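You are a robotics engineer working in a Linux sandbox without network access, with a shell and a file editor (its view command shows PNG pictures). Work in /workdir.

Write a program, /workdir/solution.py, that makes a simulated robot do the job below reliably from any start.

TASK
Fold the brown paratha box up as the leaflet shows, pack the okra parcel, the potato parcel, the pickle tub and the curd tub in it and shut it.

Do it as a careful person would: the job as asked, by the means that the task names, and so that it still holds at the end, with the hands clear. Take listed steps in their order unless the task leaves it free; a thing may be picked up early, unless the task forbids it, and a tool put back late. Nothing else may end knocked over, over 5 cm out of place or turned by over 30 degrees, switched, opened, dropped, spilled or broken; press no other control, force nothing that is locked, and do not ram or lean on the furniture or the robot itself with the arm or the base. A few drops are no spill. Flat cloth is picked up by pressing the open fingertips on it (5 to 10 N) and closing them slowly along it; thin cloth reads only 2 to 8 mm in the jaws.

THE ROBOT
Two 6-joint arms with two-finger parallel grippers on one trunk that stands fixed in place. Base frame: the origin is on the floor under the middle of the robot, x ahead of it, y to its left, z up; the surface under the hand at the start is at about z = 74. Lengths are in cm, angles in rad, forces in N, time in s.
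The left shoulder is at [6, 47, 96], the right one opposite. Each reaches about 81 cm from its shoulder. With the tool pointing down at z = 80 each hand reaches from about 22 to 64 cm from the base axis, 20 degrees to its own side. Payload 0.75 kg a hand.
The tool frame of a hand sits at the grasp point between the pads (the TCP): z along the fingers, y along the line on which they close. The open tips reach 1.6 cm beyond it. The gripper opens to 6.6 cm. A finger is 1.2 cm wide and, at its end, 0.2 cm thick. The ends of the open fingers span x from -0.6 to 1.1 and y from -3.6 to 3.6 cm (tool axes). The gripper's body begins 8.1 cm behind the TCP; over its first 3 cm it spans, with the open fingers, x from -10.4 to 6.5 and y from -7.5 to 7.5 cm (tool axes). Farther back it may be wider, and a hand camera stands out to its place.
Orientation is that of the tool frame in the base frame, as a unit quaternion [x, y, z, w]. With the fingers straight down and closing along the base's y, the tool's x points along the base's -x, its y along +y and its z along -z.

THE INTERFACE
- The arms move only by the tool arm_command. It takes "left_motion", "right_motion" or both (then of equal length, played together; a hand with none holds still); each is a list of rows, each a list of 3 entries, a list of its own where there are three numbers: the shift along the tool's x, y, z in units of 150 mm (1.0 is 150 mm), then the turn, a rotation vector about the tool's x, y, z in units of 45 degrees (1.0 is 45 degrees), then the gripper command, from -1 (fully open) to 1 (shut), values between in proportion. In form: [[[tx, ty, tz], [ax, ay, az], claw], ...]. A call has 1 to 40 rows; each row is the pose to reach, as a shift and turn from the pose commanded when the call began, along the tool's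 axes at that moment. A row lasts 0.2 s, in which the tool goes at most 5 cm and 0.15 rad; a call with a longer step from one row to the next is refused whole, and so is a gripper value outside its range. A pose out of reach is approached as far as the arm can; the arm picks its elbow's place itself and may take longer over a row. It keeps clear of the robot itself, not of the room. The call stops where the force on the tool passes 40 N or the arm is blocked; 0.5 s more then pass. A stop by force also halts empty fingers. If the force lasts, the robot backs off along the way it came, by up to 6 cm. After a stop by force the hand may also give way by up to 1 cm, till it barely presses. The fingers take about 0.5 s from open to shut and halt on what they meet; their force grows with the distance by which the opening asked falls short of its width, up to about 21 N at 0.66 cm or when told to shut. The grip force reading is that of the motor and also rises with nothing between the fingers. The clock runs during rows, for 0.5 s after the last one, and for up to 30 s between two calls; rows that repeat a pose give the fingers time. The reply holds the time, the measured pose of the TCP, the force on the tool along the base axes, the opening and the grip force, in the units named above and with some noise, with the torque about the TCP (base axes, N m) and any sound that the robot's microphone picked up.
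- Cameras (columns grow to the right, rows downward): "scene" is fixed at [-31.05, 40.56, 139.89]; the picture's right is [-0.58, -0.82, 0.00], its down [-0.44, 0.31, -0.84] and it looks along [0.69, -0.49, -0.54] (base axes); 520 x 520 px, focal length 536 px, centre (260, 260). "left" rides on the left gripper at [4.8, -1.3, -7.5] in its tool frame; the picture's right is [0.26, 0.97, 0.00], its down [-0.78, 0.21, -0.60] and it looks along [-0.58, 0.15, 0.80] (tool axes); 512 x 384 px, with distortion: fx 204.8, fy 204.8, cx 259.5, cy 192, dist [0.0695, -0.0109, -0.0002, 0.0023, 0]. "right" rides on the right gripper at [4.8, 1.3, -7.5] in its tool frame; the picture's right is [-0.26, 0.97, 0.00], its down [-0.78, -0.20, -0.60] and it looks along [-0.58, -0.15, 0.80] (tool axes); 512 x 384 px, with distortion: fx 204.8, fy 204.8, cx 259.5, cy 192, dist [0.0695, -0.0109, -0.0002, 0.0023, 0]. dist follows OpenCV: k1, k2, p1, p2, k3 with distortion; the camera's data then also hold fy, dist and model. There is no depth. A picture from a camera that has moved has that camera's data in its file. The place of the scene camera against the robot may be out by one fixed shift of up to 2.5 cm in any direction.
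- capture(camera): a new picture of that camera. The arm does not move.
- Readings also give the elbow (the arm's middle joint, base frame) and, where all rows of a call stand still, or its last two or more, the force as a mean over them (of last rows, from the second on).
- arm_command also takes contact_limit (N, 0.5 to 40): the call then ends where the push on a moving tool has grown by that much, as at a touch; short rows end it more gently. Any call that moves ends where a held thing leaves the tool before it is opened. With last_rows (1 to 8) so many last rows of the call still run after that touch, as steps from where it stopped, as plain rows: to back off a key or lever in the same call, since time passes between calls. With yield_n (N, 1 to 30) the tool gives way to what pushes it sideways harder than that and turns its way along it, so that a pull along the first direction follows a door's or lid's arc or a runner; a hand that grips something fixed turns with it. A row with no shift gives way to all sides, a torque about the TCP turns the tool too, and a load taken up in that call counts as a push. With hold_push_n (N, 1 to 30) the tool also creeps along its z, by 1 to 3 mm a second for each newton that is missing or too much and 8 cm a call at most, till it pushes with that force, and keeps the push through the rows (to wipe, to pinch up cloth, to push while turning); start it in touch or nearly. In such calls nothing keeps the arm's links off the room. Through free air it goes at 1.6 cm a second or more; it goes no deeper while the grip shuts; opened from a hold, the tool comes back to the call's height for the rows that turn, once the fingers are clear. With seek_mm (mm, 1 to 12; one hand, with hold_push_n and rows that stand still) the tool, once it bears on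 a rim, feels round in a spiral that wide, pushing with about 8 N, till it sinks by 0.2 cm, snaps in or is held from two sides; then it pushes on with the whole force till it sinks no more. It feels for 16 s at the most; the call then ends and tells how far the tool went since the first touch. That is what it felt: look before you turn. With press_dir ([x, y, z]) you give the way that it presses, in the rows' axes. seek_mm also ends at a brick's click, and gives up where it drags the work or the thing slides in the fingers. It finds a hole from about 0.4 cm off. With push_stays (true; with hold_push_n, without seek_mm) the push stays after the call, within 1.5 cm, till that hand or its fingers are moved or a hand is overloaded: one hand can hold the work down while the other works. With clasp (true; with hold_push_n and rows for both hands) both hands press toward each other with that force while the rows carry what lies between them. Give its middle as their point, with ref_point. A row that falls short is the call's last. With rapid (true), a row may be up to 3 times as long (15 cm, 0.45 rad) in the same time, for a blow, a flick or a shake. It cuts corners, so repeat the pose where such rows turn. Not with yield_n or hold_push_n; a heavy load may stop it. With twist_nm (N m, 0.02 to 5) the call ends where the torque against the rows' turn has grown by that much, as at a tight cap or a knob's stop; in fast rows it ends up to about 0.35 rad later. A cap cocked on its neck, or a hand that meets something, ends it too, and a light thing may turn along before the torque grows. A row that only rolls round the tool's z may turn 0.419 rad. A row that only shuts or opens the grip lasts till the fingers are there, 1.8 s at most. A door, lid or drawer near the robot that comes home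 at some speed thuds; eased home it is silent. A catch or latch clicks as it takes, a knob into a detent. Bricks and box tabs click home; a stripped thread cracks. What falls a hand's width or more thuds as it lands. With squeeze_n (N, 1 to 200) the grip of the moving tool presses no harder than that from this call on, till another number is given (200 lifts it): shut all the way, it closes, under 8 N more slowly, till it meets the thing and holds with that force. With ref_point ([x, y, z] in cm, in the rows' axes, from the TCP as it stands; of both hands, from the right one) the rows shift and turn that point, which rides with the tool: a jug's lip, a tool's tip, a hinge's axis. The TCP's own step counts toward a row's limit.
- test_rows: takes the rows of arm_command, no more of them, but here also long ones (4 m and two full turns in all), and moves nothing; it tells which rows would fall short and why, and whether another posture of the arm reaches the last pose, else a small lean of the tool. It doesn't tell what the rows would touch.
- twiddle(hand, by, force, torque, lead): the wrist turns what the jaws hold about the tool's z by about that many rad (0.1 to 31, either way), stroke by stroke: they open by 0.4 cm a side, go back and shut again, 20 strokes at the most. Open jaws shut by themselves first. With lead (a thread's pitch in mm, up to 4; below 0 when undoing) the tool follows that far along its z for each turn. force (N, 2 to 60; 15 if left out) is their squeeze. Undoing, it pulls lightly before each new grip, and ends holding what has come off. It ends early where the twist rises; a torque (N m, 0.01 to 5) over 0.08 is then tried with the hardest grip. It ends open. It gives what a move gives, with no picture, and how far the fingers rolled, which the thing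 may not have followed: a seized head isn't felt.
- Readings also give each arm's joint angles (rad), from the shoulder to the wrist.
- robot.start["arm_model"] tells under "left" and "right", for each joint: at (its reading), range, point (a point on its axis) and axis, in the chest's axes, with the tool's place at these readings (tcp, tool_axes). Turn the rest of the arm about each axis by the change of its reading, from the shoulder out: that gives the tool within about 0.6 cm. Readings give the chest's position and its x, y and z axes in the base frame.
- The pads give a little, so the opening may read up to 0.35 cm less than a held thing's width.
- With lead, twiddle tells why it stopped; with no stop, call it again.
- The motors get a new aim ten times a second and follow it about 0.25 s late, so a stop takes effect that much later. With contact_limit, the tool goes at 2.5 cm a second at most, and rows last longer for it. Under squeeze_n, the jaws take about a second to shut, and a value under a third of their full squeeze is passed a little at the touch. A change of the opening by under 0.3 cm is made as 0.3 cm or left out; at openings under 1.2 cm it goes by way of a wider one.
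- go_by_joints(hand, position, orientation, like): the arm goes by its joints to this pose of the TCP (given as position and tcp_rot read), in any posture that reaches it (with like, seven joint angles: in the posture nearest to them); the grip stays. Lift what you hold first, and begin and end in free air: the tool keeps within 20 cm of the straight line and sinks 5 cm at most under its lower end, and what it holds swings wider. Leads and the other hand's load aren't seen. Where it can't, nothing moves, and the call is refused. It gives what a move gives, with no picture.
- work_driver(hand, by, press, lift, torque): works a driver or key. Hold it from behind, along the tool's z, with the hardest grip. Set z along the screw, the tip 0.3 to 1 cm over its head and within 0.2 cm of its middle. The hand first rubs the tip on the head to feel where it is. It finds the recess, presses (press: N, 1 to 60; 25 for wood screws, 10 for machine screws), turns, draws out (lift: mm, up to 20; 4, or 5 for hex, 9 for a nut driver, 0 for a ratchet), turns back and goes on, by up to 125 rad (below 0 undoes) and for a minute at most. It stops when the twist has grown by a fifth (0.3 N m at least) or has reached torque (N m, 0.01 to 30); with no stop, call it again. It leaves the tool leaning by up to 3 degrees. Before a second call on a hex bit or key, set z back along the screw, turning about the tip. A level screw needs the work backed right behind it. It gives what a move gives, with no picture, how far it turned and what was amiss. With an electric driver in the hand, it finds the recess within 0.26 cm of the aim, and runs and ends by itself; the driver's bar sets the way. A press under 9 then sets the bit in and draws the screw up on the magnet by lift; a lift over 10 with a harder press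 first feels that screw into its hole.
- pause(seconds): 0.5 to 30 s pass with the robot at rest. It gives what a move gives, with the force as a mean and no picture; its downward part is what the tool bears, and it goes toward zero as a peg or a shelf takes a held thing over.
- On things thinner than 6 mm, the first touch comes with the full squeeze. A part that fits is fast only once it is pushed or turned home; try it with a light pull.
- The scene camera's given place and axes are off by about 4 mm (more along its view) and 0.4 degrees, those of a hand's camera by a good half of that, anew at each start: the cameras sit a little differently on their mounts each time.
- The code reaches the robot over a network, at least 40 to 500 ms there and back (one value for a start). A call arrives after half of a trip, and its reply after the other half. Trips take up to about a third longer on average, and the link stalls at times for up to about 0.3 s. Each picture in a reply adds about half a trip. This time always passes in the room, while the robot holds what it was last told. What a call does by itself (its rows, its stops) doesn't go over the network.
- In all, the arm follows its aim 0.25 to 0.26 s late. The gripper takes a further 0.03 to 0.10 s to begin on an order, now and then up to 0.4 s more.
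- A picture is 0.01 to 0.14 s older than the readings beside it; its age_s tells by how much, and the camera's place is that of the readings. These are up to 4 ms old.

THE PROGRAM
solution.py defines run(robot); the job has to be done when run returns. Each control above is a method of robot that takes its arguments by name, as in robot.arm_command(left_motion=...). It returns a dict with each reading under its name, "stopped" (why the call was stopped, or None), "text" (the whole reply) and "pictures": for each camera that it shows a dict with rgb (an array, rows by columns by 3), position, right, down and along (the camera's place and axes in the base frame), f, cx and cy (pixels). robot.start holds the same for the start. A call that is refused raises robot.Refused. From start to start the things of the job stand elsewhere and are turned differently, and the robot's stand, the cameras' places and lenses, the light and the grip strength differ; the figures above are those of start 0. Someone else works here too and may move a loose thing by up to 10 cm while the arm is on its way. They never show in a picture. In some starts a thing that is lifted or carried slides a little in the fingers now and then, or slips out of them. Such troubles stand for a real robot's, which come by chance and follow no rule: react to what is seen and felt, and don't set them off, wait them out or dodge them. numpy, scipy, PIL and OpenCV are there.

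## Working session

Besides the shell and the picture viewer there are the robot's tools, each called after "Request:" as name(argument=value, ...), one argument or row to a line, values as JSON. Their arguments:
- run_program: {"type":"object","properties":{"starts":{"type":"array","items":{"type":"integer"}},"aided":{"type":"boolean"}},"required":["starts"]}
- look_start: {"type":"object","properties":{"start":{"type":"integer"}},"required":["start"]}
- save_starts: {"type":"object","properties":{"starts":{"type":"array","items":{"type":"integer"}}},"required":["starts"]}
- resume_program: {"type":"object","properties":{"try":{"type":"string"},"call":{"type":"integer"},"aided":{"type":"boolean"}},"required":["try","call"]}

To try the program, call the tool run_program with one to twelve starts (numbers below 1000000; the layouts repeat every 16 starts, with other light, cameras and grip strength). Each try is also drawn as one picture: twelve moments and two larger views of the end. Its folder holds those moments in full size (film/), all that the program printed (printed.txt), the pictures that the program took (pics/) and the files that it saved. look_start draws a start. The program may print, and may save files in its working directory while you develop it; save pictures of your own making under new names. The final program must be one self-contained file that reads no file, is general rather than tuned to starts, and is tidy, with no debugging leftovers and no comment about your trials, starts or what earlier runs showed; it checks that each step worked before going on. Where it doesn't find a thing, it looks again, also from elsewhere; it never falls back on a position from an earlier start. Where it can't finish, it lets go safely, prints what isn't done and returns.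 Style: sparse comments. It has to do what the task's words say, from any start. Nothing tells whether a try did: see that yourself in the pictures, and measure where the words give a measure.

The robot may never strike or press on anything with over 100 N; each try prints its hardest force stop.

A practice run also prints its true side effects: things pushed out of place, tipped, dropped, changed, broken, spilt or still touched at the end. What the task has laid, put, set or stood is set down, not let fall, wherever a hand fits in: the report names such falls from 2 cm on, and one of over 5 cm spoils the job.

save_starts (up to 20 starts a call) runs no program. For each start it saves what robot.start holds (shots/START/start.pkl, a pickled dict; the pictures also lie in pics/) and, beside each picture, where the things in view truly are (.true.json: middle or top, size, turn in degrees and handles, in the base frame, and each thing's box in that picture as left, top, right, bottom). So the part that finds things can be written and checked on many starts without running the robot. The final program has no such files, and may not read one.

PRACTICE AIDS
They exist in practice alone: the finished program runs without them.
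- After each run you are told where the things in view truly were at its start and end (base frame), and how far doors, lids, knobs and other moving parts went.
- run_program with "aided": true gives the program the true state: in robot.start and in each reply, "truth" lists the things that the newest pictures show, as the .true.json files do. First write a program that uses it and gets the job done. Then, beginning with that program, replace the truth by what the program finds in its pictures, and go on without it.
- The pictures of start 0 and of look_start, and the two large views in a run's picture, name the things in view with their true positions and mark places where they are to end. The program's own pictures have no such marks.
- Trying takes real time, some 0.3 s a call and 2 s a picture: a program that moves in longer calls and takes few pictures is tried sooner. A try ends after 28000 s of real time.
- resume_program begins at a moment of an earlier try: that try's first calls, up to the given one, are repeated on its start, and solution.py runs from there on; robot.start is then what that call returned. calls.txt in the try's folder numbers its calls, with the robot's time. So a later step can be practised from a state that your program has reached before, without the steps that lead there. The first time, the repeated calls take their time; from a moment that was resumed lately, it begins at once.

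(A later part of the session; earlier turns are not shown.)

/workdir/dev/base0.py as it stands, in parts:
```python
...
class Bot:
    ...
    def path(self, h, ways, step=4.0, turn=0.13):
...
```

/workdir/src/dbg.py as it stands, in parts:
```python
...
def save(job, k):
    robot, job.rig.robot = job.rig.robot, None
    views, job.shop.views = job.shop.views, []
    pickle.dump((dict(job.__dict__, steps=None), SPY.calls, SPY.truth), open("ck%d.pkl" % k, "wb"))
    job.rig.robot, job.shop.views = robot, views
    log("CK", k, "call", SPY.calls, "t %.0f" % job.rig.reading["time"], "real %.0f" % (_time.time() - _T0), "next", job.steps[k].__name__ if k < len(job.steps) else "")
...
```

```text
truly, at the end (base frame, cm): brown paratha box inside top [34.6, -25.2, 74.2], turned -160.0 degrees; brown paratha box right back ear middle [31.5, -36.6, 76.7], turned to 89.6 degrees (shut 90.0, open 0.0); brown paratha box back wall middle [38.0, -34.5, 76.7], turned to 87.8 degrees (shut 90.0, open 0.0); brown paratha box right lid wing middle [26.2, -28.4, 77.1], turned to 96.6 degrees (shut 90.0, open 0.0); brown paratha box right side middle [25.5, -28.4, 76.7], turned to 89.3 degrees (shut 90.0, open 0.0); brown paratha box lid middle [34.7, -25.6, 79.1], turned to 93.1 degrees (shut 90.0, open 0.0); okra tiffin tier middle [42.3, 62.5, 76.4], turned -90.0 degrees; brown paratha box left lid wing middle [43.1, -22.1, 77.0], turned to 95.2 degrees (shut 90.0, open 0.0); brown paratha box left side middle [43.6, -21.8, 76.7], turned to 89.3 degrees (shut 90.0, open 0.0); order tray middle [45.2, 10.5, 74.6], turned 180.0 degrees; brown paratha box wall top middle [31.2, -16.0, 79.3], turned to 87.5 degrees (shut 90.0, open 0.0); tiffin lid middle [54.6, 60.5, 75.3],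 turned -90.0 degrees; brown paratha box lid flap middle [31.4, -16.5, 76.8], turned to 86.8 degrees (shut 90.0, open 0.0); brown paratha box inner wall middle [31.3, -16.2, 76.8], turned to 91.7 degrees (shut 90.0, open 0.0); brown paratha box front wall middle [31.1, -15.7, 76.7], turned to 89.5 degrees (shut 90.0, open 0.0)
truly, parts that move: brown paratha box front wall turns from 90 (shut) to 0 (open) degrees: -0 at the start, -1.8 to 90.5 on the way, 89.5 at the end; brown paratha box wall top turns from 90 (shut) to 0 (open) degrees: -0 at the start, -0 to 87.8 on the way, 87.5 at the end; brown paratha box right side turns from 90 (shut) to 0 (open) degrees: 0 at the start, 0 to 164.7 on the way, 89.3 at the end; brown paratha box left side turns from 90 (shut) to 0 (open) degrees: -0 at the start, -0 to 161.4 on the way, 89.3 at the end; brown paratha box inner wall turns from 90 (shut) to 0 (open) degrees: -0 at the start, -0.6 to 146.2 on the way, 91.7 at the end; brown paratha box right front ear turns from 90 (shut) to 0 (open) degrees: -0 at the start, -76.9 to 121.1 on the way, 89.6 at the end; brown paratha box left front ear turns from 90 (shut) to 0 (open) degrees: -0 at the start, -71.4 to 129.8 on the way, 89.6 at the end; brown paratha box back wall turns from 90 (shut) to 0 (open) degrees: -0 at the start, -1 to 87.8 on the way, 87.8 at the end
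The box is folded, packed and shut.

start 104: the program ran to its end; ended at 1481 s after 870 calls; force stops 1, the hardest at 41 N; side effects: none; picture: runs/081_start104/film.png
truly, at the start (base frame, cm): brown paratha box middle [42.5, -11.5, 74.1], turned 164.0 degrees; okra parcel middle [57.1, 20.9, 75.7], turned 146.0 degrees; brown paratha box inside top [42.5, -11.6, 74.2], turned 164.0 degrees; potato parcel middle [51.4, 24.6, 75.7], turned 148.0 degrees; pickle tub middle [50.6, 10.5, 76.0], turned 147.0 degrees; curd tub middle [44.6, 14.4, 76.0], turned 147.0 degrees; brown paratha box right side middle [30.7, -8.2, 74.1], turned to 0.0 degrees (shut 90.0, open 0.0); brown paratha box back wall middle [39.1, -23.6, 74.1], turned to 0.0 degrees (shut 90.0, open 0.0); brown paratha box front wall middle [45.9, 0.6, 74.1], turned to -0.0 degrees (shut 90.0, open 0.0); brown paratha box left side middle [54.3, -14.8, 74.1], turned to 0.0 degrees (shut 90.0, open 0.0); brown paratha box right back ear middle [27.4, -20.3, 74.1], turned to 0.0 degrees (shut 90.0, open 0.0); brown paratha box wall top middle [46.6, 3.3, 74.1], turned to -0.0 degrees (shut 90.0, open 0.0); brown paratha box right front ear middle [34.2, 4.0, 74.1], turned to -0.0 degrees (shut 90.0, open 0.0); order tray middle [51.7, 18.7, 74.8], turned 147.0 degrees; brown paratha box left back ear middle [50.9, -26.8, 74.1], turned to 0.0 degrees (shut 90.0, open 0.0); brown paratha box inner wall middle [47.4, 6.0, 74.1], turned to -0.0 degrees (shut 90.0, open 0.0)
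truly, at the end (base frame, cm): brown paratha box inside top [33.3, -20.6, 74.2], turned -161.0 degrees; brown paratha box right back ear middle [30.0, -31.9, 76.7], turned to 89.6 degrees (shut 90.0, open 0.0); brown paratha box back wall middle [36.6, -30.0, 76.7], turned to 87.8 degrees (shut 90.0, open 0.0); brown paratha box right lid wing middle [24.9, -23.6, 77.0], turned to 99.2 degrees (shut 90.0, open 0.0); brown paratha box right side middle [24.2, -23.6, 76.7], turned to 89.4 degrees (shut 90.0, open 0.0); brown paratha box lid middle [33.4, -21.0, 79.0], turned to 93.8 degrees (shut 90.0, open 0.0); order tray middle [50.7, 18.7, 74.6], turned 143.0 degrees; okra tiffin tier middle [47.3, 67.5, 76.4], turned -90.0 degrees; brown paratha box left side middle [42.3, -17.3, 76.7], turned to 89.6 degrees (shut 90.0, open 0.0)
truly, parts that move: brown paratha box right side turns from 90 (shut) to 0 (open) degrees: 0 at the start, 0 to 165.6 on the way, 89.4 at the end; brown paratha box back wall turns from 90 (shut) to 0 (open) degrees: 0 at the start, -1.5 to 90.5 on the way, 87.8 at the end; brown paratha box front wall turns from 90 (shut) to 0 (open) degrees: -0 at the start, -3.4 to 90.6 on the way, 89.5 at the end; brown paratha box left side turns from 90 (shut) to 0 (open) degrees: 0 at the start, 0 to 165.3 on the way, 89.6 at the end; brown paratha box right back ear turns from 90 (shut) to 0 (open) degrees: 0 at the start, -82 to 172 on the way, 89.6 at the end; brown paratha box wall top turns from 90 (shut) to 0 (open) degrees: -0 at the start, -0.3 to 88.9 on the way, 86.3 at the end; brown paratha box right front ear turns from 90 (shut) to 0 (open) degrees: -0 at the start, -78.1 to 129.9 on the way, 89.6 at the end; brown paratha box left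 back ear turns from 90 (shut) to 0 (open) degrees: 0 at the start, -82 to 172 on the way, 89.5 at the end
The box is folded, packed and shut.

start 105: the program ran to its end; ended at 1364 s after 850 calls; force stops 0; side effects: none; picture: runs/081_start105/film.png
truly, at the start (base frame, cm): brown paratha box middle [27.0, -28.3, 74.1], turned 167.0 degrees; okra parcel middle [51.3, 7.6, 75.6], turned 110.0 degrees; brown paratha box inside top [27.0, -28.4, 74.2], turned 167.0 degrees; potato parcel middle [48.8, 13.9, 75.6], turned 112.0 degrees; pickle tub middle [39.9, 2.9, 75.8], turned 111.0 degrees; curd tub middle [37.3, 9.6, 75.8], turned 111.0 degrees; brown paratha box front wall middle [29.9, -16.1, 74.1], turned to -0.0 degrees (shut 90.0, open 0.0); brown paratha box wall top middle [30.6, -13.3, 74.1], turned to -0.0 degrees (shut 90.0, open 0.0); brown paratha box inner wall middle [31.2, -10.6, 74.1], turned to -0.0 degrees (shut 90.0, open 0.0); brown paratha box left front ear middle [41.8, -18.8, 74.1], turned to -0.0 degrees (shut 90.0, open 0.0); brown paratha box left side middle [38.9, -31.1, 74.1], turned to 0.0 degrees (shut 90.0, open 0.0); order tray middle [45.6, 9.0, 74.6], turned 111.0 degrees; brown paratha box back wall middle [24.1, -40.5, 74.1], turned to -0.0 degrees (shut 90.0, open 0.0); brown paratha box left back ear middle [35.9, -43.3, 74.1], turned to 0.0 degrees (shut 90.0, open 0.0); leaflet middle [64.8, -31.6, 87.3], turned -88.0 degrees
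truly, at the end (base frame, cm): brown paratha box inside top [33.6, -22.7, 74.2], turned -160.0 degrees; brown paratha box right back ear middle [30.5, -34.1, 76.7], turned to 89.5 degrees (shut 90.0, open 0.0); brown paratha box back wall middle [37.0, -32.0, 76.7], turned to 87.7 degrees (shut 90.0, open 0.0); brown paratha box right lid wing middle [25.2, -25.9, 77.2], turned to 98.7 degrees (shut 90.0, open 0.0); brown paratha box right side middle [24.5, -25.9, 76.7], turned to 89.3 degrees (shut 90.0, open 0.0); brown paratha box lid middle [33.7, -23.1, 79.3], turned to 92.2 degrees (shut 90.0, open 0.0); okra tiffin tier middle [37.3, 62.5, 76.4], turned -90.0 degrees; tiffin lid middle [49.6, 60.5, 75.3], turned -90.0 degrees; brown paratha box left side middle [42.6, -19.3, 76.7], turned to 89.3 degrees (shut 90.0, open 0.0); order tray middle [45.6, 9.0, 74.6], turned 111.0 degrees; leaflet middle [64.8, -31.6, 87.3], turned -88.0 degrees; brown paratha box wall top middle [30.1, -13.5, 79.3], turned to 90.3 degrees (shut 90.0, open 0.0); tiffin handle middle [59.6, 58.5, 76.4], turned -90.0 degrees
truly, parts that move: brown paratha box front wall turns from 90 (shut) to 0 (open) degrees: -0 at the start, -1.6 to 90.5 on the way, 89.5 at the end; brown paratha box wall top turns from 90 (shut) to 0 (open) degrees: -0 at the start, -0.3 to 91.7 on the way, 90.3 at the end; brown paratha box inner wall turns from 90 (shut) to 0 (open) degrees: -0 at the start, -0 to 151.1 on the way, 88.9 at the end; brown paratha box left front ear turns from 90 (shut) to 0 (open) degrees: -0 at the start, -78.1 to 130.2 on the way, 89.6 at the end; brown paratha box left side turns from 90 (shut) to 0 (open) degrees: 0 at the start, 0 to 165.8 on the way, 89.3 at the end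; brown paratha box back wall turns from 90 (shut) to 0 (open) degrees: -0 at the start, -1 to 90.5 on the way, 87.7 at the end; brown paratha box left back ear turns from 90 (shut) to 0 (open) degrees: 0 at the start, -82 to 172 on the way, 89.5 at the end; brown paratha box left lid wing turns from 90 (shut) to 0 (open) degrees: 0 at the start, 0 to 168.5 on the way, 93.4 at the end
The box is folded, packed and shut.

start 106: the program ran to its end; ended at 1338 s after 844 calls; force stops 1, the hardest at 40 N; side effects: none; picture: runs/081_start106/film.png
truly, at the start (base frame, cm): brown paratha box middle [33.2, -27.6, 74.1], turned 152.0 degrees; okra parcel middle [41.5, 15.9, 75.6], turned -102.0 degrees; brown paratha box inside top [33.1, -27.7, 74.2], turned 152.0 degrees; potato parcel middle [40.1, 9.2, 75.6], turned -100.0 degrees; pickle tub middle [53.6, 13.6, 75.8], turned -101.0 degrees; curd tub middle [52.1, 6.6, 75.8], turned -101.0 degrees; brown paratha box front wall middle [39.0, -16.5, 74.1], turned to -0.0 degrees (shut 90.0, open 0.0); brown paratha box wall top middle [40.4, -14.0, 74.1], turned to -0.0 degrees (shut 90.0, open 0.0); brown paratha box inner wall middle [41.7, -11.5, 74.1], turned to -0.0 degrees (shut 90.0, open 0.0); brown paratha box right front ear middle [28.3, -10.7, 74.1], turned to -0.0 degrees (shut 90.0, open 0.0); brown paratha box left front ear middle [49.8, -22.1, 74.1], turned to -0.0 degrees (shut 90.0, open 0.0); dal tiffin tier middle [38.3, 75.5, 76.4], turned -90.0 degrees; brown paratha box right side middle [22.4, -21.9, 74.1], turned to 0.0 degrees (shut 90.0, open 0.0); okra tiffin tier middle [37.3, 62.5, 76.4], turned -90.0 degrees; brown paratha box left side middle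 [43.9, -33.3, 74.1], turned to 0.0 degrees (shut 90.0, open 0.0); brown paratha box back wall middle [27.3, -38.7, 74.1], turned to -0.0 degrees (shut 90.0, open 0.0)
truly, at the end (base frame, cm): brown paratha box inside top [32.9, -19.9, 74.2], turned -164.0 degrees; brown paratha box back wall middle [35.6, -29.5, 76.7], turned to 87.7 degrees (shut 90.0, open 0.0); brown paratha box right lid wing middle [24.3, -22.5, 77.2], turned to 97.8 degrees (shut 90.0, open 0.0); brown paratha box lid middle [33.0, -20.4, 79.3], turned to 92.4 degrees (shut 90.0, open 0.0); brown paratha box right side middle [23.6, -22.5, 76.7], turned to 89.4 degrees (shut 90.0, open 0.0); order tray middle [45.5, 11.6, 74.6], turned -101.0 degrees; leaflet middle [64.9, -34.0, 87.3], turned -104.0 degrees; brown paratha box left lid wing middle [41.5, -17.5, 77.2], turned to 97.0 degrees (shut 90.0, open 0.0)
truly, parts that move: brown paratha box front wall turns from 90 (shut) to 0 (open) degrees: -0 at the start, -3.4 to 90.5 on the way, 89.5 at the end; brown paratha box wall top turns from 90 (shut) to 0 (open) degrees: -0 at the start, -0.2 to 88.3 on the way, 85.8 at the end; brown paratha box inner wall turns from 90 (shut) to 0 (open) degrees: -0 at the start, -0.2 to 149.7 on the way, 93.4 at the end; brown paratha box right front ear turns from 90 (shut) to 0 (open) degrees: -0 at the start, -73 to 133.6 on the way, 89.6 at the end; brown paratha box left front ear turns from 90 (shut) to 0 (open) degrees: -0 at the start, -76.9 to 132.3 on the way, 89.6 at the end; brown paratha box right side turns from 90 (shut) to 0 (open) degrees: 0 at the start, 0 to 162.9 on the way, 89.4 at the end; brown paratha box left side turns from 90 (shut) to 0 (open) degrees: 0 at the start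, 0 to 165 on the way, 89.8 at the end; brown paratha box back wall turns from 90 (shut) to 0 (open) degrees: -0 at the start, -1 to 90.5 on the way, 87.7 at the end
The box is folded, packed and shut.

start 107: the program ran to its end; ended at 1567 s after 941 calls; force stops 2, the hardest at 40 N; side effects: none; picture: runs/081_start107/film.png
truly, at the start (base frame, cm): brown paratha box middle [41.9, -17.6, 74.1], turned -179.0 degrees; okra parcel middle [46.7, 21.5, 75.6], turned 119.0 degrees; brown paratha box inside top [41.9, -17.7, 74.2], turned -179.0 degrees; potato parcel middle [43.3, 27.4, 75.6], turned 121.0 degrees; pickle tub middle [36.1, 15.2, 75.8], turned 120.0 degrees; curd tub middle [32.5, 21.5, 75.8], turned 120.0 degrees; order tray middle [40.8, 22.1, 74.6], turned 120.0 degrees; brown paratha box right front ear middle [29.5, -5.1, 74.1], turned to -0.0 degrees (shut 90.0, open 0.0); brown paratha box right side middle [29.6, -17.7, 74.1], turned to 0.0 degrees (shut 90.0, open 0.0); brown paratha box inner wall middle [41.6, 0.6, 74.1], turned to -0.0 degrees (shut 90.0, open 0.0); brown paratha box front wall middle [41.7, -5.0, 74.1], turned to -0.0 degrees (shut 90.0, open 0.0); brown paratha box wall top middle [41.6, -2.2, 74.1], turned to -0.0 degrees (shut 90.0, open 0.0); brown paratha box right back ear middle [29.9, -30.2, 74.1], turned to 0.0 degrees (shut 90.0, open 0.0); brown paratha box back wall middle [42.0, -30.1, 74.1], turned to -0.0 degrees (shut 90.0, open 0.0); brown paratha box left front ear middle [53.8, -4.7, 74.1], turned to -0.0 degrees (shut 90.0, open 0.0); brown paratha box left side middle [54.1, -17.4, 74.1], turned to 0.0 degrees (shut 90.0, open 0.0)
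truly, at the end (base frame, cm): brown paratha box inside top [33.9, -22.9, 74.2], turned -160.0 degrees; brown paratha box right back ear middle [30.7, -34.3, 76.7], turned to 89.5 degrees (shut 90.0, open 0.0); brown paratha box back wall middle [37.2, -32.3, 76.7], turned to 87.7 degrees (shut 90.0, open 0.0); order tray middle [40.8, 22.1, 74.6], turned 120.0 degrees; brown paratha box right lid wing middle [25.4, -26.0, 77.2], turned to 95.1 degrees (shut 90.0, open 0.0); brown paratha box right side middle [24.8, -26.0, 76.7], turned to 89.2 degrees (shut 90.0, open 0.0); brown paratha box lid middle [34.1, -23.3, 79.3], turned to 92.3 degrees (shut 90.0, open 0.0); brown paratha box left side middle [42.9, -19.6, 76.7], turned to 89.5 degrees (shut 90.0, open 0.0); brown paratha box wall top middle [30.6, -13.6, 79.3], turned to 86.2 degrees (shut 90.0, open 0.0)
truly, parts that move: brown paratha box right front ear turns from 90 (shut) to 0 (open) degrees: -0 at the start, -35.4 to 137.2 on the way, 89.6 at the end; brown paratha box right side turns from 90 (shut) to 0 (open) degrees: 0 at the start, 0 to 152.4 on the way, 89.2 at the end; brown paratha box inner wall turns from 90 (shut) to 0 (open) degrees: -0 at the start, -0.1 to 149.6 on the way, 93 at the end; brown paratha box front wall turns from 90 (shut) to 0 (open) degrees: -0 at the start, -0.2 to 90.5 on the way, 89.5 at the end; brown paratha box wall top turns from 90 (shut) to 0 (open) degrees: -0 at the start, -0.4 to 87.2 on the way, 86.2 at the end; brown paratha box right back ear turns from 90 (shut) to 0 (open) degrees: 0 at the start, -35.3 to 171.4 on the way, 89.5 at the end; brown paratha box back wall turns from 90 (shut) to 0 (open) degrees: -0 at the start, -2.9 to 90.5 on the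 way, 87.7 at the end; brown paratha box left front ear turns from 90 (shut) to 0 (open) degrees: -0 at the start, -80.4 to 130.9 on the way, 89.6 at the end
The box is folded, packed and shut.

start 108: the program ran to its end; ended at 1658 s after 967 calls; force stops 1, the hardest at 40 N; side effects: none; picture: runs/081_start108/film.png
truly, at the start (base frame, cm): brown paratha box middle [27.9, -9.9, 74.1], turned 164.0 degrees; okra parcel middle [41.0, 19.6, 75.6], turned 84.0 degrees; brown paratha box inside top [27.9, -10.1, 74.2], turned 164.0 degrees; potato parcel middle [41.6, 26.4, 75.6], turned 86.0 degrees; pickle tub middle [28.7, 20.6, 75.8], turned 85.0 degrees; curd tub middle [29.4, 27.7, 75.8], turned 85.0 degrees; brown paratha box front wall middle [31.3, 2.2, 74.1], turned to -0.0 degrees (shut 90.0, open 0.0); brown paratha box wall top middle [32.1, 4.9, 74.1], turned to -0.0 degrees (shut 90.0, open 0.0); brown paratha box inner wall middle [32.8, 7.6, 74.1], turned to -0.0 degrees (shut 90.0, open 0.0); brown paratha box right front ear middle [19.6, 5.5, 74.1], turned to -0.0 degrees (shut 90.0, open 0.0); brown paratha box right side middle [16.1, -6.6, 74.1], turned to -0.0 degrees (shut 90.0, open 0.0); brown paratha box left front ear middle [43.1, -1.1, 74.1], turned to -0.0 degrees (shut 90.0, open 0.0); brown paratha box left side middle [39.7, -13.3, 74.1], turned to 0.0 degrees (shut 90.0, open 0.0); order tray middle [36.5, 23.4, 74.6], turned 85.0 degrees; brown paratha box back wall middle [24.5, -22.0, 74.1], turned to -0.0 degrees (shut 90.0, open 0.0); brown paratha box left back ear middle [36.2, -25.3, 74.1], turned to 0.0 degrees (shut 90.0, open 0.0)
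truly, at the end (base frame, cm): brown paratha box middle [32.9, -20.6, 74.1], turned -159.0 degrees; brown paratha box inside top [32.9, -20.7, 74.2], turned -159.0 degrees; order tray middle [36.5, 23.4, 74.6], turned 85.0 degrees; brown paratha box right back ear middle [29.9, -32.2, 76.7], turned to 89.5 degrees (shut 90.0, open 0.0); brown paratha box back wall middle [36.4, -30.0, 76.7], turned to 87.7 degrees (shut 90.0, open 0.0); brown paratha box right lid wing middle [24.6, -24.0, 77.2], turned to 98.2 degrees (shut 90.0, open 0.0); brown paratha box right side middle [23.9, -24.0, 76.7], turned to 89.8 degrees (shut 90.0, open 0.0); brown paratha box lid middle [33.1, -21.1, 79.2], turned to 92.6 degrees (shut 90.0, open 0.0)
truly, parts that move: brown paratha box front wall turns from 90 (shut) to 0 (open) degrees: -0 at the start, -3.4 to 90.5 on the way, 89.5 at the end; brown paratha box wall top turns from 90 (shut) to 0 (open) degrees: -0 at the start, -0.8 to 87.4 on the way, 84.9 at the end; brown paratha box inner wall turns from 90 (shut) to 0 (open) degrees: -0 at the start, -0.1 to 154.5 on the way, 94.2 at the end; brown paratha box right front ear turns from 90 (shut) to 0 (open) degrees: -0 at the start, -75.4 to 127.5 on the way, 89.6 at the end; brown paratha box right side turns from 90 (shut) to 0 (open) degrees: -0 at the start, -0 to 164.3 on the way, 89.8 at the end; brown paratha box left front ear turns from 90 (shut) to 0 (open) degrees: -0 at the start, -75.9 to 132.6 on the way, 89.6 at the end; brown paratha box left side turns from 90 (shut) to 0 (open) degrees: 0 at the start, 0 to 164.3 on the way, 89.5 at the end; brown paratha box back wall turns from 90 (shut) to 0 (open) degrees: -0 at the start, -2.4 to 90.5 on the way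, 87.7 at the end
The box is folded, packed and shut.

start 109: the program ran to its end; ended at 1581 s after 1018 calls; force stops 1, the hardest at 44 N; side effects: none; picture: runs/081_start109/film.png
truly, at the start (base frame, cm): brown paratha box middle [39.3, -15.7, 74.1], turned -170.0 degrees; okra parcel middle [36.0, 13.5, 75.7], turned -9.0 degrees; brown paratha box inside top [39.3, -15.8, 74.2], turned -170.0 degrees; potato parcel middle [42.7, 12.6, 75.7], turned -7.0 degrees; pickle tub middle [37.4, 25.7, 75.8], turned -8.0 degrees; curd tub middle [44.6, 24.8, 75.8], turned -8.0 degrees; order tray middle [40.0, 17.8, 74.8], turned -8.0 degrees; brown paratha box front wall middle [37.2, -3.3, 74.1], turned to 0.1 degrees (shut 90.0, open 0.0); brown paratha box right front ear middle [25.2, -5.2, 74.1], turned to -0.0 degrees (shut 90.0, open 0.0); brown paratha box right side middle [27.2, -17.7, 74.1], turned to -0.0 degrees (shut 90.0, open 0.0); brown paratha box wall top middle [36.7, -0.5, 74.1], turned to -0.1 degrees (shut 90.0, open 0.0); brown paratha box inner wall middle [36.3, 2.3, 74.1], turned to -0.1 degrees (shut 90.0, open 0.0); brown paratha box left front ear middle [49.2, -1.2, 74.1], turned to -0.0 degrees (shut 90.0, open 0.0); brown paratha box left side middle [51.3, -13.7, 74.1], turned to 0.0 degrees (shut 90.0, open 0.0); brown paratha box back wall middle [41.4, -28.1, 74.1], turned to 0.0 degrees (shut 90.0, open 0.0); brown paratha box right back ear middle [29.3, -30.0, 74.1], turned to -0.0 degrees (shut 90.0, open 0.0)
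truly, at the end (base frame, cm): brown paratha box middle [32.9, -22.2, 74.1], turned -161.0 degrees; brown paratha box inside top [32.9, -22.3, 74.2], turned -161.0 degrees; brown paratha box right back ear middle [29.6, -33.6, 76.7], turned to 89.5 degrees (shut 90.0, open 0.0); brown paratha box back wall middle [36.1, -31.7, 76.7], turned to 87.7 degrees (shut 90.0, open 0.0); order tray middle [39.2, 17.4, 74.6], turned -11.0 degrees; brown paratha box right lid wing middle [24.4, -25.3, 77.2], turned to 98.0 degrees (shut 90.0, open 0.0); brown paratha box right side middle [23.8, -25.3, 76.7], turned to 89.3 degrees (shut 90.0, open 0.0); brown paratha box lid middle [33.0, -22.7, 79.2], turned to 92.6 degrees (shut 90.0, open 0.0); brown paratha box left side middle [41.9, -19.1, 76.7], turned to 90.3 degrees (shut 90.0, open 0.0)
truly, parts that move: brown paratha box front wall turns from 90 (shut) to 0 (open) degrees: 0.1 at the start, -0.2 to 90.5 on the way, 89.5 at the end; brown paratha box right front ear turns from 90 (shut) to 0 (open) degrees: -0 at the start, -76.7 to 136.2 on the way, 89.6 at the end; brown paratha box right side turns from 90 (shut) to 0 (open) degrees: -0 at the start, -0 to 165.1 on the way, 89.3 at the end; brown paratha box wall top turns from 90 (shut) to 0 (open) degrees: -0.1 at the start, -0.1 to 88.1 on the way, 85.3 at the end; brown paratha box inner wall turns from 90 (shut) to 0 (open) degrees: -0.1 at the start, -0.2 to 147 on the way, 93.9 at the end; brown paratha box left front ear turns from 90 (shut) to 0 (open) degrees: -0 at the start, -77.2 to 129.9 on the way, 89.6 at the end; brown paratha box left side turns from 90 (shut) to 0 (open) degrees: 0 at the start, 0 to 165.1 on the way, 90.3 at the end; brown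 paratha box back wall turns from 90 (shut) to 0 (open) degrees: 0 at the start, -2.6 to 90.5 on the way, 87.7 at the end
The box is folded, packed and shut.

start 110: the program ran to its end; ended at 1340 s after 840 calls; force stops 0; side effects: none; picture: runs/081_start110/film.png
truly, at the start (base frame, cm): brown paratha box middle [33.2, -23.1, 74.1], turned -172.0 degrees; okra parcel middle [40.9, 16.9, 75.6], turned -87.0 degrees; brown paratha box inside top [33.2, -23.3, 74.2], turned -172.0 degrees; potato parcel middle [41.4, 10.2, 75.6], turned -85.0 degrees; pickle tub middle [53.2, 18.0, 75.8], turned -86.0 degrees; curd tub middle [53.7, 10.8, 75.8], turned -86.0 degrees; order tray middle [45.9, 13.9, 74.6], turned -86.0 degrees; brown paratha box front wall middle [31.4, -10.7, 74.1], turned to -0.0 degrees (shut 90.0, open 0.0); brown paratha box wall top middle [31.0, -7.9, 74.1], turned to -0.0 degrees (shut 90.0, open 0.0); brown paratha box inner wall middle [30.6, -5.1, 74.1], turned to -0.0 degrees (shut 90.0, open 0.0); brown paratha box right front ear middle [19.3, -12.4, 74.1], turned to -0.0 degrees (shut 90.0, open 0.0); brown paratha box left front ear middle [43.4, -8.9, 74.1], turned to -0.0 degrees (shut 90.0, open 0.0); brown paratha box right side middle [21.1, -24.9, 74.1], turned to 0.0 degrees (shut 90.0, open 0.0); brown paratha box left side middle [45.3, -21.4, 74.1], turned to 0.0 degrees (shut 90.0, open 0.0); brown paratha box back wall middle [35.0, -35.6, 74.1], turned to -0.0 degrees (shut 90.0, open 0.0); brown paratha box right back ear middle [22.9, -37.3, 74.1], turned to 0.0 degrees (shut 90.0, open 0.0)
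truly, at the end (base frame, cm): brown paratha box inside top [33.4, -21.0, 74.2], turned -160.0 degrees; brown paratha box right back ear middle [30.3, -32.4, 76.7], turned to 89.5 degrees (shut 90.0, open 0.0); brown paratha box back wall middle [36.9, -30.3, 76.7], turned to 87.7 degrees (shut 90.0, open 0.0); brown paratha box right lid wing middle [25.0, -24.2, 77.2], turned to 98.1 degrees (shut 90.0, open 0.0); brown paratha box right side middle [24.3, -24.2, 76.7], turned to 89.2 degrees (shut 90.0, open 0.0); brown paratha box lid middle [33.6, -21.4, 79.3], turned to 92.4 degrees (shut 90.0, open 0.0); okra tiffin tier middle [42.3, 62.5, 76.4], turned -90.0 degrees; order tray middle [45.9, 13.9, 74.6], turned -86.0 degrees; tiffin lid middle [54.6, 60.5, 75.3], turned -90.0 degrees; brown paratha box left side middle [42.4, -17.6, 76.7], turned to 89.7 degrees (shut 90.0, open 0.0)
truly, parts that move: brown paratha box front wall turns from 90 (shut) to 0 (open) degrees: -0 at the start, -1.7 to 90.5 on the way, 89.5 at the end; brown paratha box wall top turns from 90 (shut) to 0 (open) degrees: -0 at the start, -0.1 to 87.8 on the way, 85.3 at the end; brown paratha box inner wall turns from 90 (shut) to 0 (open) degrees: -0 at the start, -0 to 155.2 on the way, 93.8 at the end; brown paratha box right front ear turns from 90 (shut) to 0 (open) degrees: -0 at the start, -80.3 to 124.1 on the way, 89.6 at the end; brown paratha box left front ear turns from 90 (shut) to 0 (open) degrees: -0 at the start, -76.8 to 131.7 on the way, 89.6 at the end; brown paratha box right side turns from 90 (shut) to 0 (open) degrees: 0 at the start, 0 to 165.6 on the way, 89.2 at the end; brown paratha box left side turns from 90 (shut) to 0 (open) degrees: 0 at the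 start, 0 to 164.9 on the way, 89.7 at the end; brown paratha box back wall turns from 90 (shut) to 0 (open) degrees: -0 at the start, -1.3 to 90.5 on the way, 87.7 at the end
The box is folded, packed and shut.

start 111: the program ran to its end; ended at 1578 s after 926 calls; force stops 0; side effects: none; picture: runs/081_start111/film.png
truly, at the start (base frame, cm): brown paratha box middle [35.1, -20.5, 74.1], turned -175.0 degrees; okra parcel middle [49.2, 15.7, 75.6], turned 96.0 degrees; brown paratha box inside top [35.1, -20.6, 74.2], turned -175.0 degrees; potato parcel middle [48.3, 22.5, 75.6], turned 98.0 degrees; pickle tub middle [37.0, 14.0, 75.8], turned 97.0 degrees; curd tub middle [36.1, 21.1, 75.8], turned 97.0 degrees; brown paratha box front wall middle [34.1, -7.9, 74.1], turned to -0.0 degrees (shut 90.0, open 0.0); brown paratha box wall top middle [33.8, -5.1, 74.1], turned to -0.0 degrees (shut 90.0, open 0.0); order tray middle [44.0, 18.5, 74.6], turned 97.0 degrees; brown paratha box inner wall middle [33.6, -2.3, 74.1], turned to -0.0 degrees (shut 90.0, open 0.0); brown paratha box right front ear middle [21.9, -8.9, 74.1], turned to -0.0 degrees (shut 90.0, open 0.0); brown paratha box right side middle [22.9, -21.5, 74.1], turned to 0.0 degrees (shut 90.0, open 0.0); brown paratha box left front ear middle [46.2, -6.9, 74.1], turned to -0.0 degrees (shut 90.0, open 0.0); brown paratha box left side middle [47.3, -19.5, 74.1], turned to 0.0 degrees (shut 90.0, open 0.0); brown paratha box back wall middle [36.1, -33.0, 74.1], turned to -0.0 degrees (shut 90.0, open 0.0); brown paratha box right back ear middle [24.0, -33.9, 74.1], turned to 0.0 degrees (shut 90.0, open 0.0)
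truly, at the end (base frame, cm): brown paratha box inside top [33.8, -22.3, 74.2], turned -160.0 degrees; brown paratha box right back ear middle [30.6, -33.7, 76.7], turned to 89.5 degrees (shut 90.0, open 0.0); brown paratha box back wall middle [37.2, -31.7, 76.7], turned to 87.8 degrees (shut 90.0, open 0.0); order tray middle [44.0, 18.5, 74.6], turned 97.0 degrees; brown paratha box right lid wing middle [25.4, -25.4, 77.1], turned to 98.5 degrees (shut 90.0, open 0.0); brown paratha box right side middle [24.7, -25.5, 76.7], turned to 89.3 degrees (shut 90.0, open 0.0); brown paratha box lid middle [34.0, -22.7, 79.2], turned to 92.8 degrees (shut 90.0, open 0.0); brown paratha box left side middle [42.8, -18.9, 76.7], turned to 89.3 degrees (shut 90.0, open 0.0)
truly, parts that move: brown paratha box front wall turns from 90 (shut) to 0 (open) degrees: -0 at the start, -2.5 to 90.6 on the way, 89.5 at the end; brown paratha box wall top turns from 90 (shut) to 0 (open) degrees: -0 at the start, -0.9 to 87.5 on the way, 84.9 at the end; brown paratha box inner wall turns from 90 (shut) to 0 (open) degrees: -0 at the start, -0.1 to 149.7 on the way, 94.3 at the end; brown paratha box right front ear turns from 90 (shut) to 0 (open) degrees: -0 at the start, -77.4 to 119.3 on the way, 89.6 at the end; brown paratha box right side turns from 90 (shut) to 0 (open) degrees: 0 at the start, 0 to 165.5 on the way, 89.3 at the end; brown paratha box left front ear turns from 90 (shut) to 0 (open) degrees: -0 at the start, -75.2 to 131.6 on the way, 89.6 at the end; brown paratha box left side turns from 90 (shut) to 0 (open) degrees: 0 at the start, 0 to 164.3 on the way, 89.3 at the end; brown paratha box back wall turns from 90 (shut) to 0 (open) degrees: -0 at the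 start, -1.2 to 90.5 on the way, 87.8 at the end
The box is folded, packed and shut.
```

```bash
cd /workdir/runs; ls 081_start100 081_start100/film; ls 081_start100/pics | tail -8; python3 -c "
from PIL import Image
im=Image.open('081_start100/film.png'); print(im.size)
import glob
for f in sorted(glob.glob('081_start100/film/*.png')): print(f, Image.open(f).size)
"
```

```text
081_start100:
calls.txt
film
film.png
pics
printed.txt
solution.py

081_start100/film:
00_0s.png
01_55s.png
02_93s.png
03_149s.png
04_237s.png
05_333s.png
06_515s.png
07_672s.png
08_831s.png
09_1024s.png
10_1195s.png
11_1432s.png
969_left.json
969_left.png
972_left.json
972_left.png
984_left.json
984_left.png
986_left.json
986_left.png
(1280, 1000)
081_start100/film/00_0s.png (640, 400)
081_start100/film/01_55s.png (640, 400)
081_start100/film/02_93s.png (640, 400)
081_start100/film/03_149s.png (640, 400)
081_start100/film/04_237s.png (640, 400)
081_start100/film/05_333s.png (640, 400)
081_start100/film/06_515s.png (640, 400)
081_start100/film/07_672s.png (640, 400)
081_start100/film/08_831s.png (640, 400)
081_start100/film/09_1024s.png (640, 400)
081_start100/film/10_1195s.png (640, 400)
081_start100/film/11_1432s.png (640, 400)
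```

View /workdir/runs/081_start100/film.png

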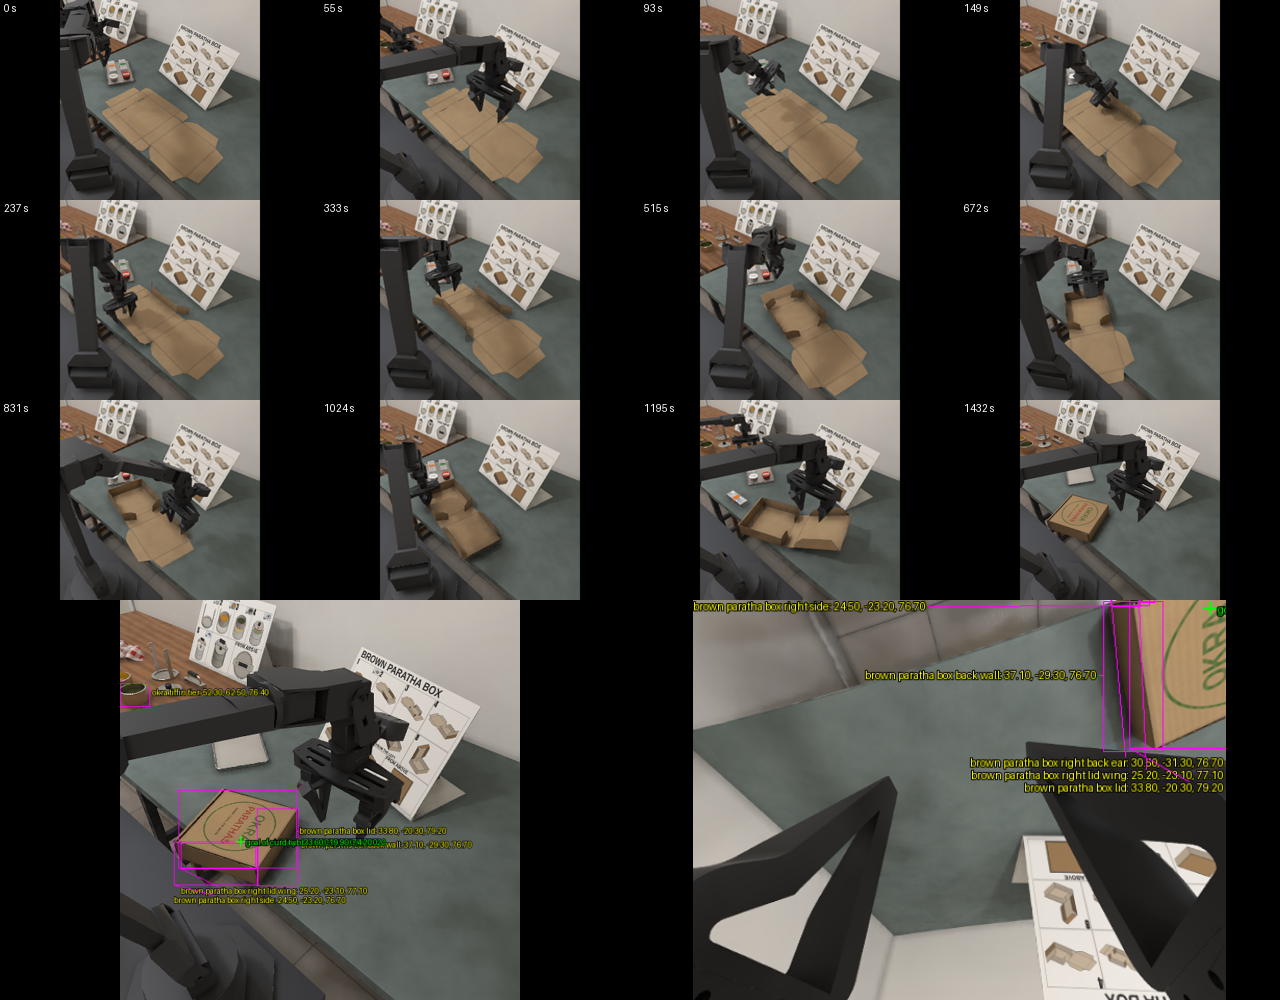

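```bash
cd /workdir/runs; cat > /workdir/src/ends.py <<'EOF'
import sys, glob, re, os
from PIL import Image, ImageDraw
run, back = sys.argv[1], int(sys.argv[2])
dirs = sorted(glob.glob("/workdir/runs/%03d_start*" % int(run)), key=lambda d: int(d.split("start")[1]))
if len(sys.argv) > 3: dirs = [d for d in dirs if d.split("start")[1] in sys.argv[3].split(",")]
W, H = 512, 384
sheet = Image.new("RGB", (W * 4, H * ((len(dirs) + 3) // 4)))
for i, d in enumerate(dirs):
    fs = sorted(glob.glob(d + "/pics/*.png"), key=lambda f: int(os.path.basename(f).split("_")[0]))
    if back < 0:
        im = Image.open(sorted(glob.glob(d + "/film/*.png"))[-1]).crop((120, 100, 520, 400)).resize((W, H)); name = "end"
    else:
        f = fs[-1 - back]; im = Image.open(f).resize((W, H)); name = os.path.basename(f)
    ImageDraw.Draw(im).text((4, 4), d.split("_")[1] + " " + name, fill=(255, 255, 0))
    sheet.paste(im, (W * (i % 4), H * (i // 4)))
sheet.save("/workdir/v/" + (os.environ.get("OUT") or "m") + ".png")
EOF
OUT=m python3 /workdir/src/ends.py 81 1; OUT=m2 python3 /workdir/src/ends.py 81 4; OUT=m3 python3 /workdir/src/ends.py 81 -1
```

```text
(no output)
```

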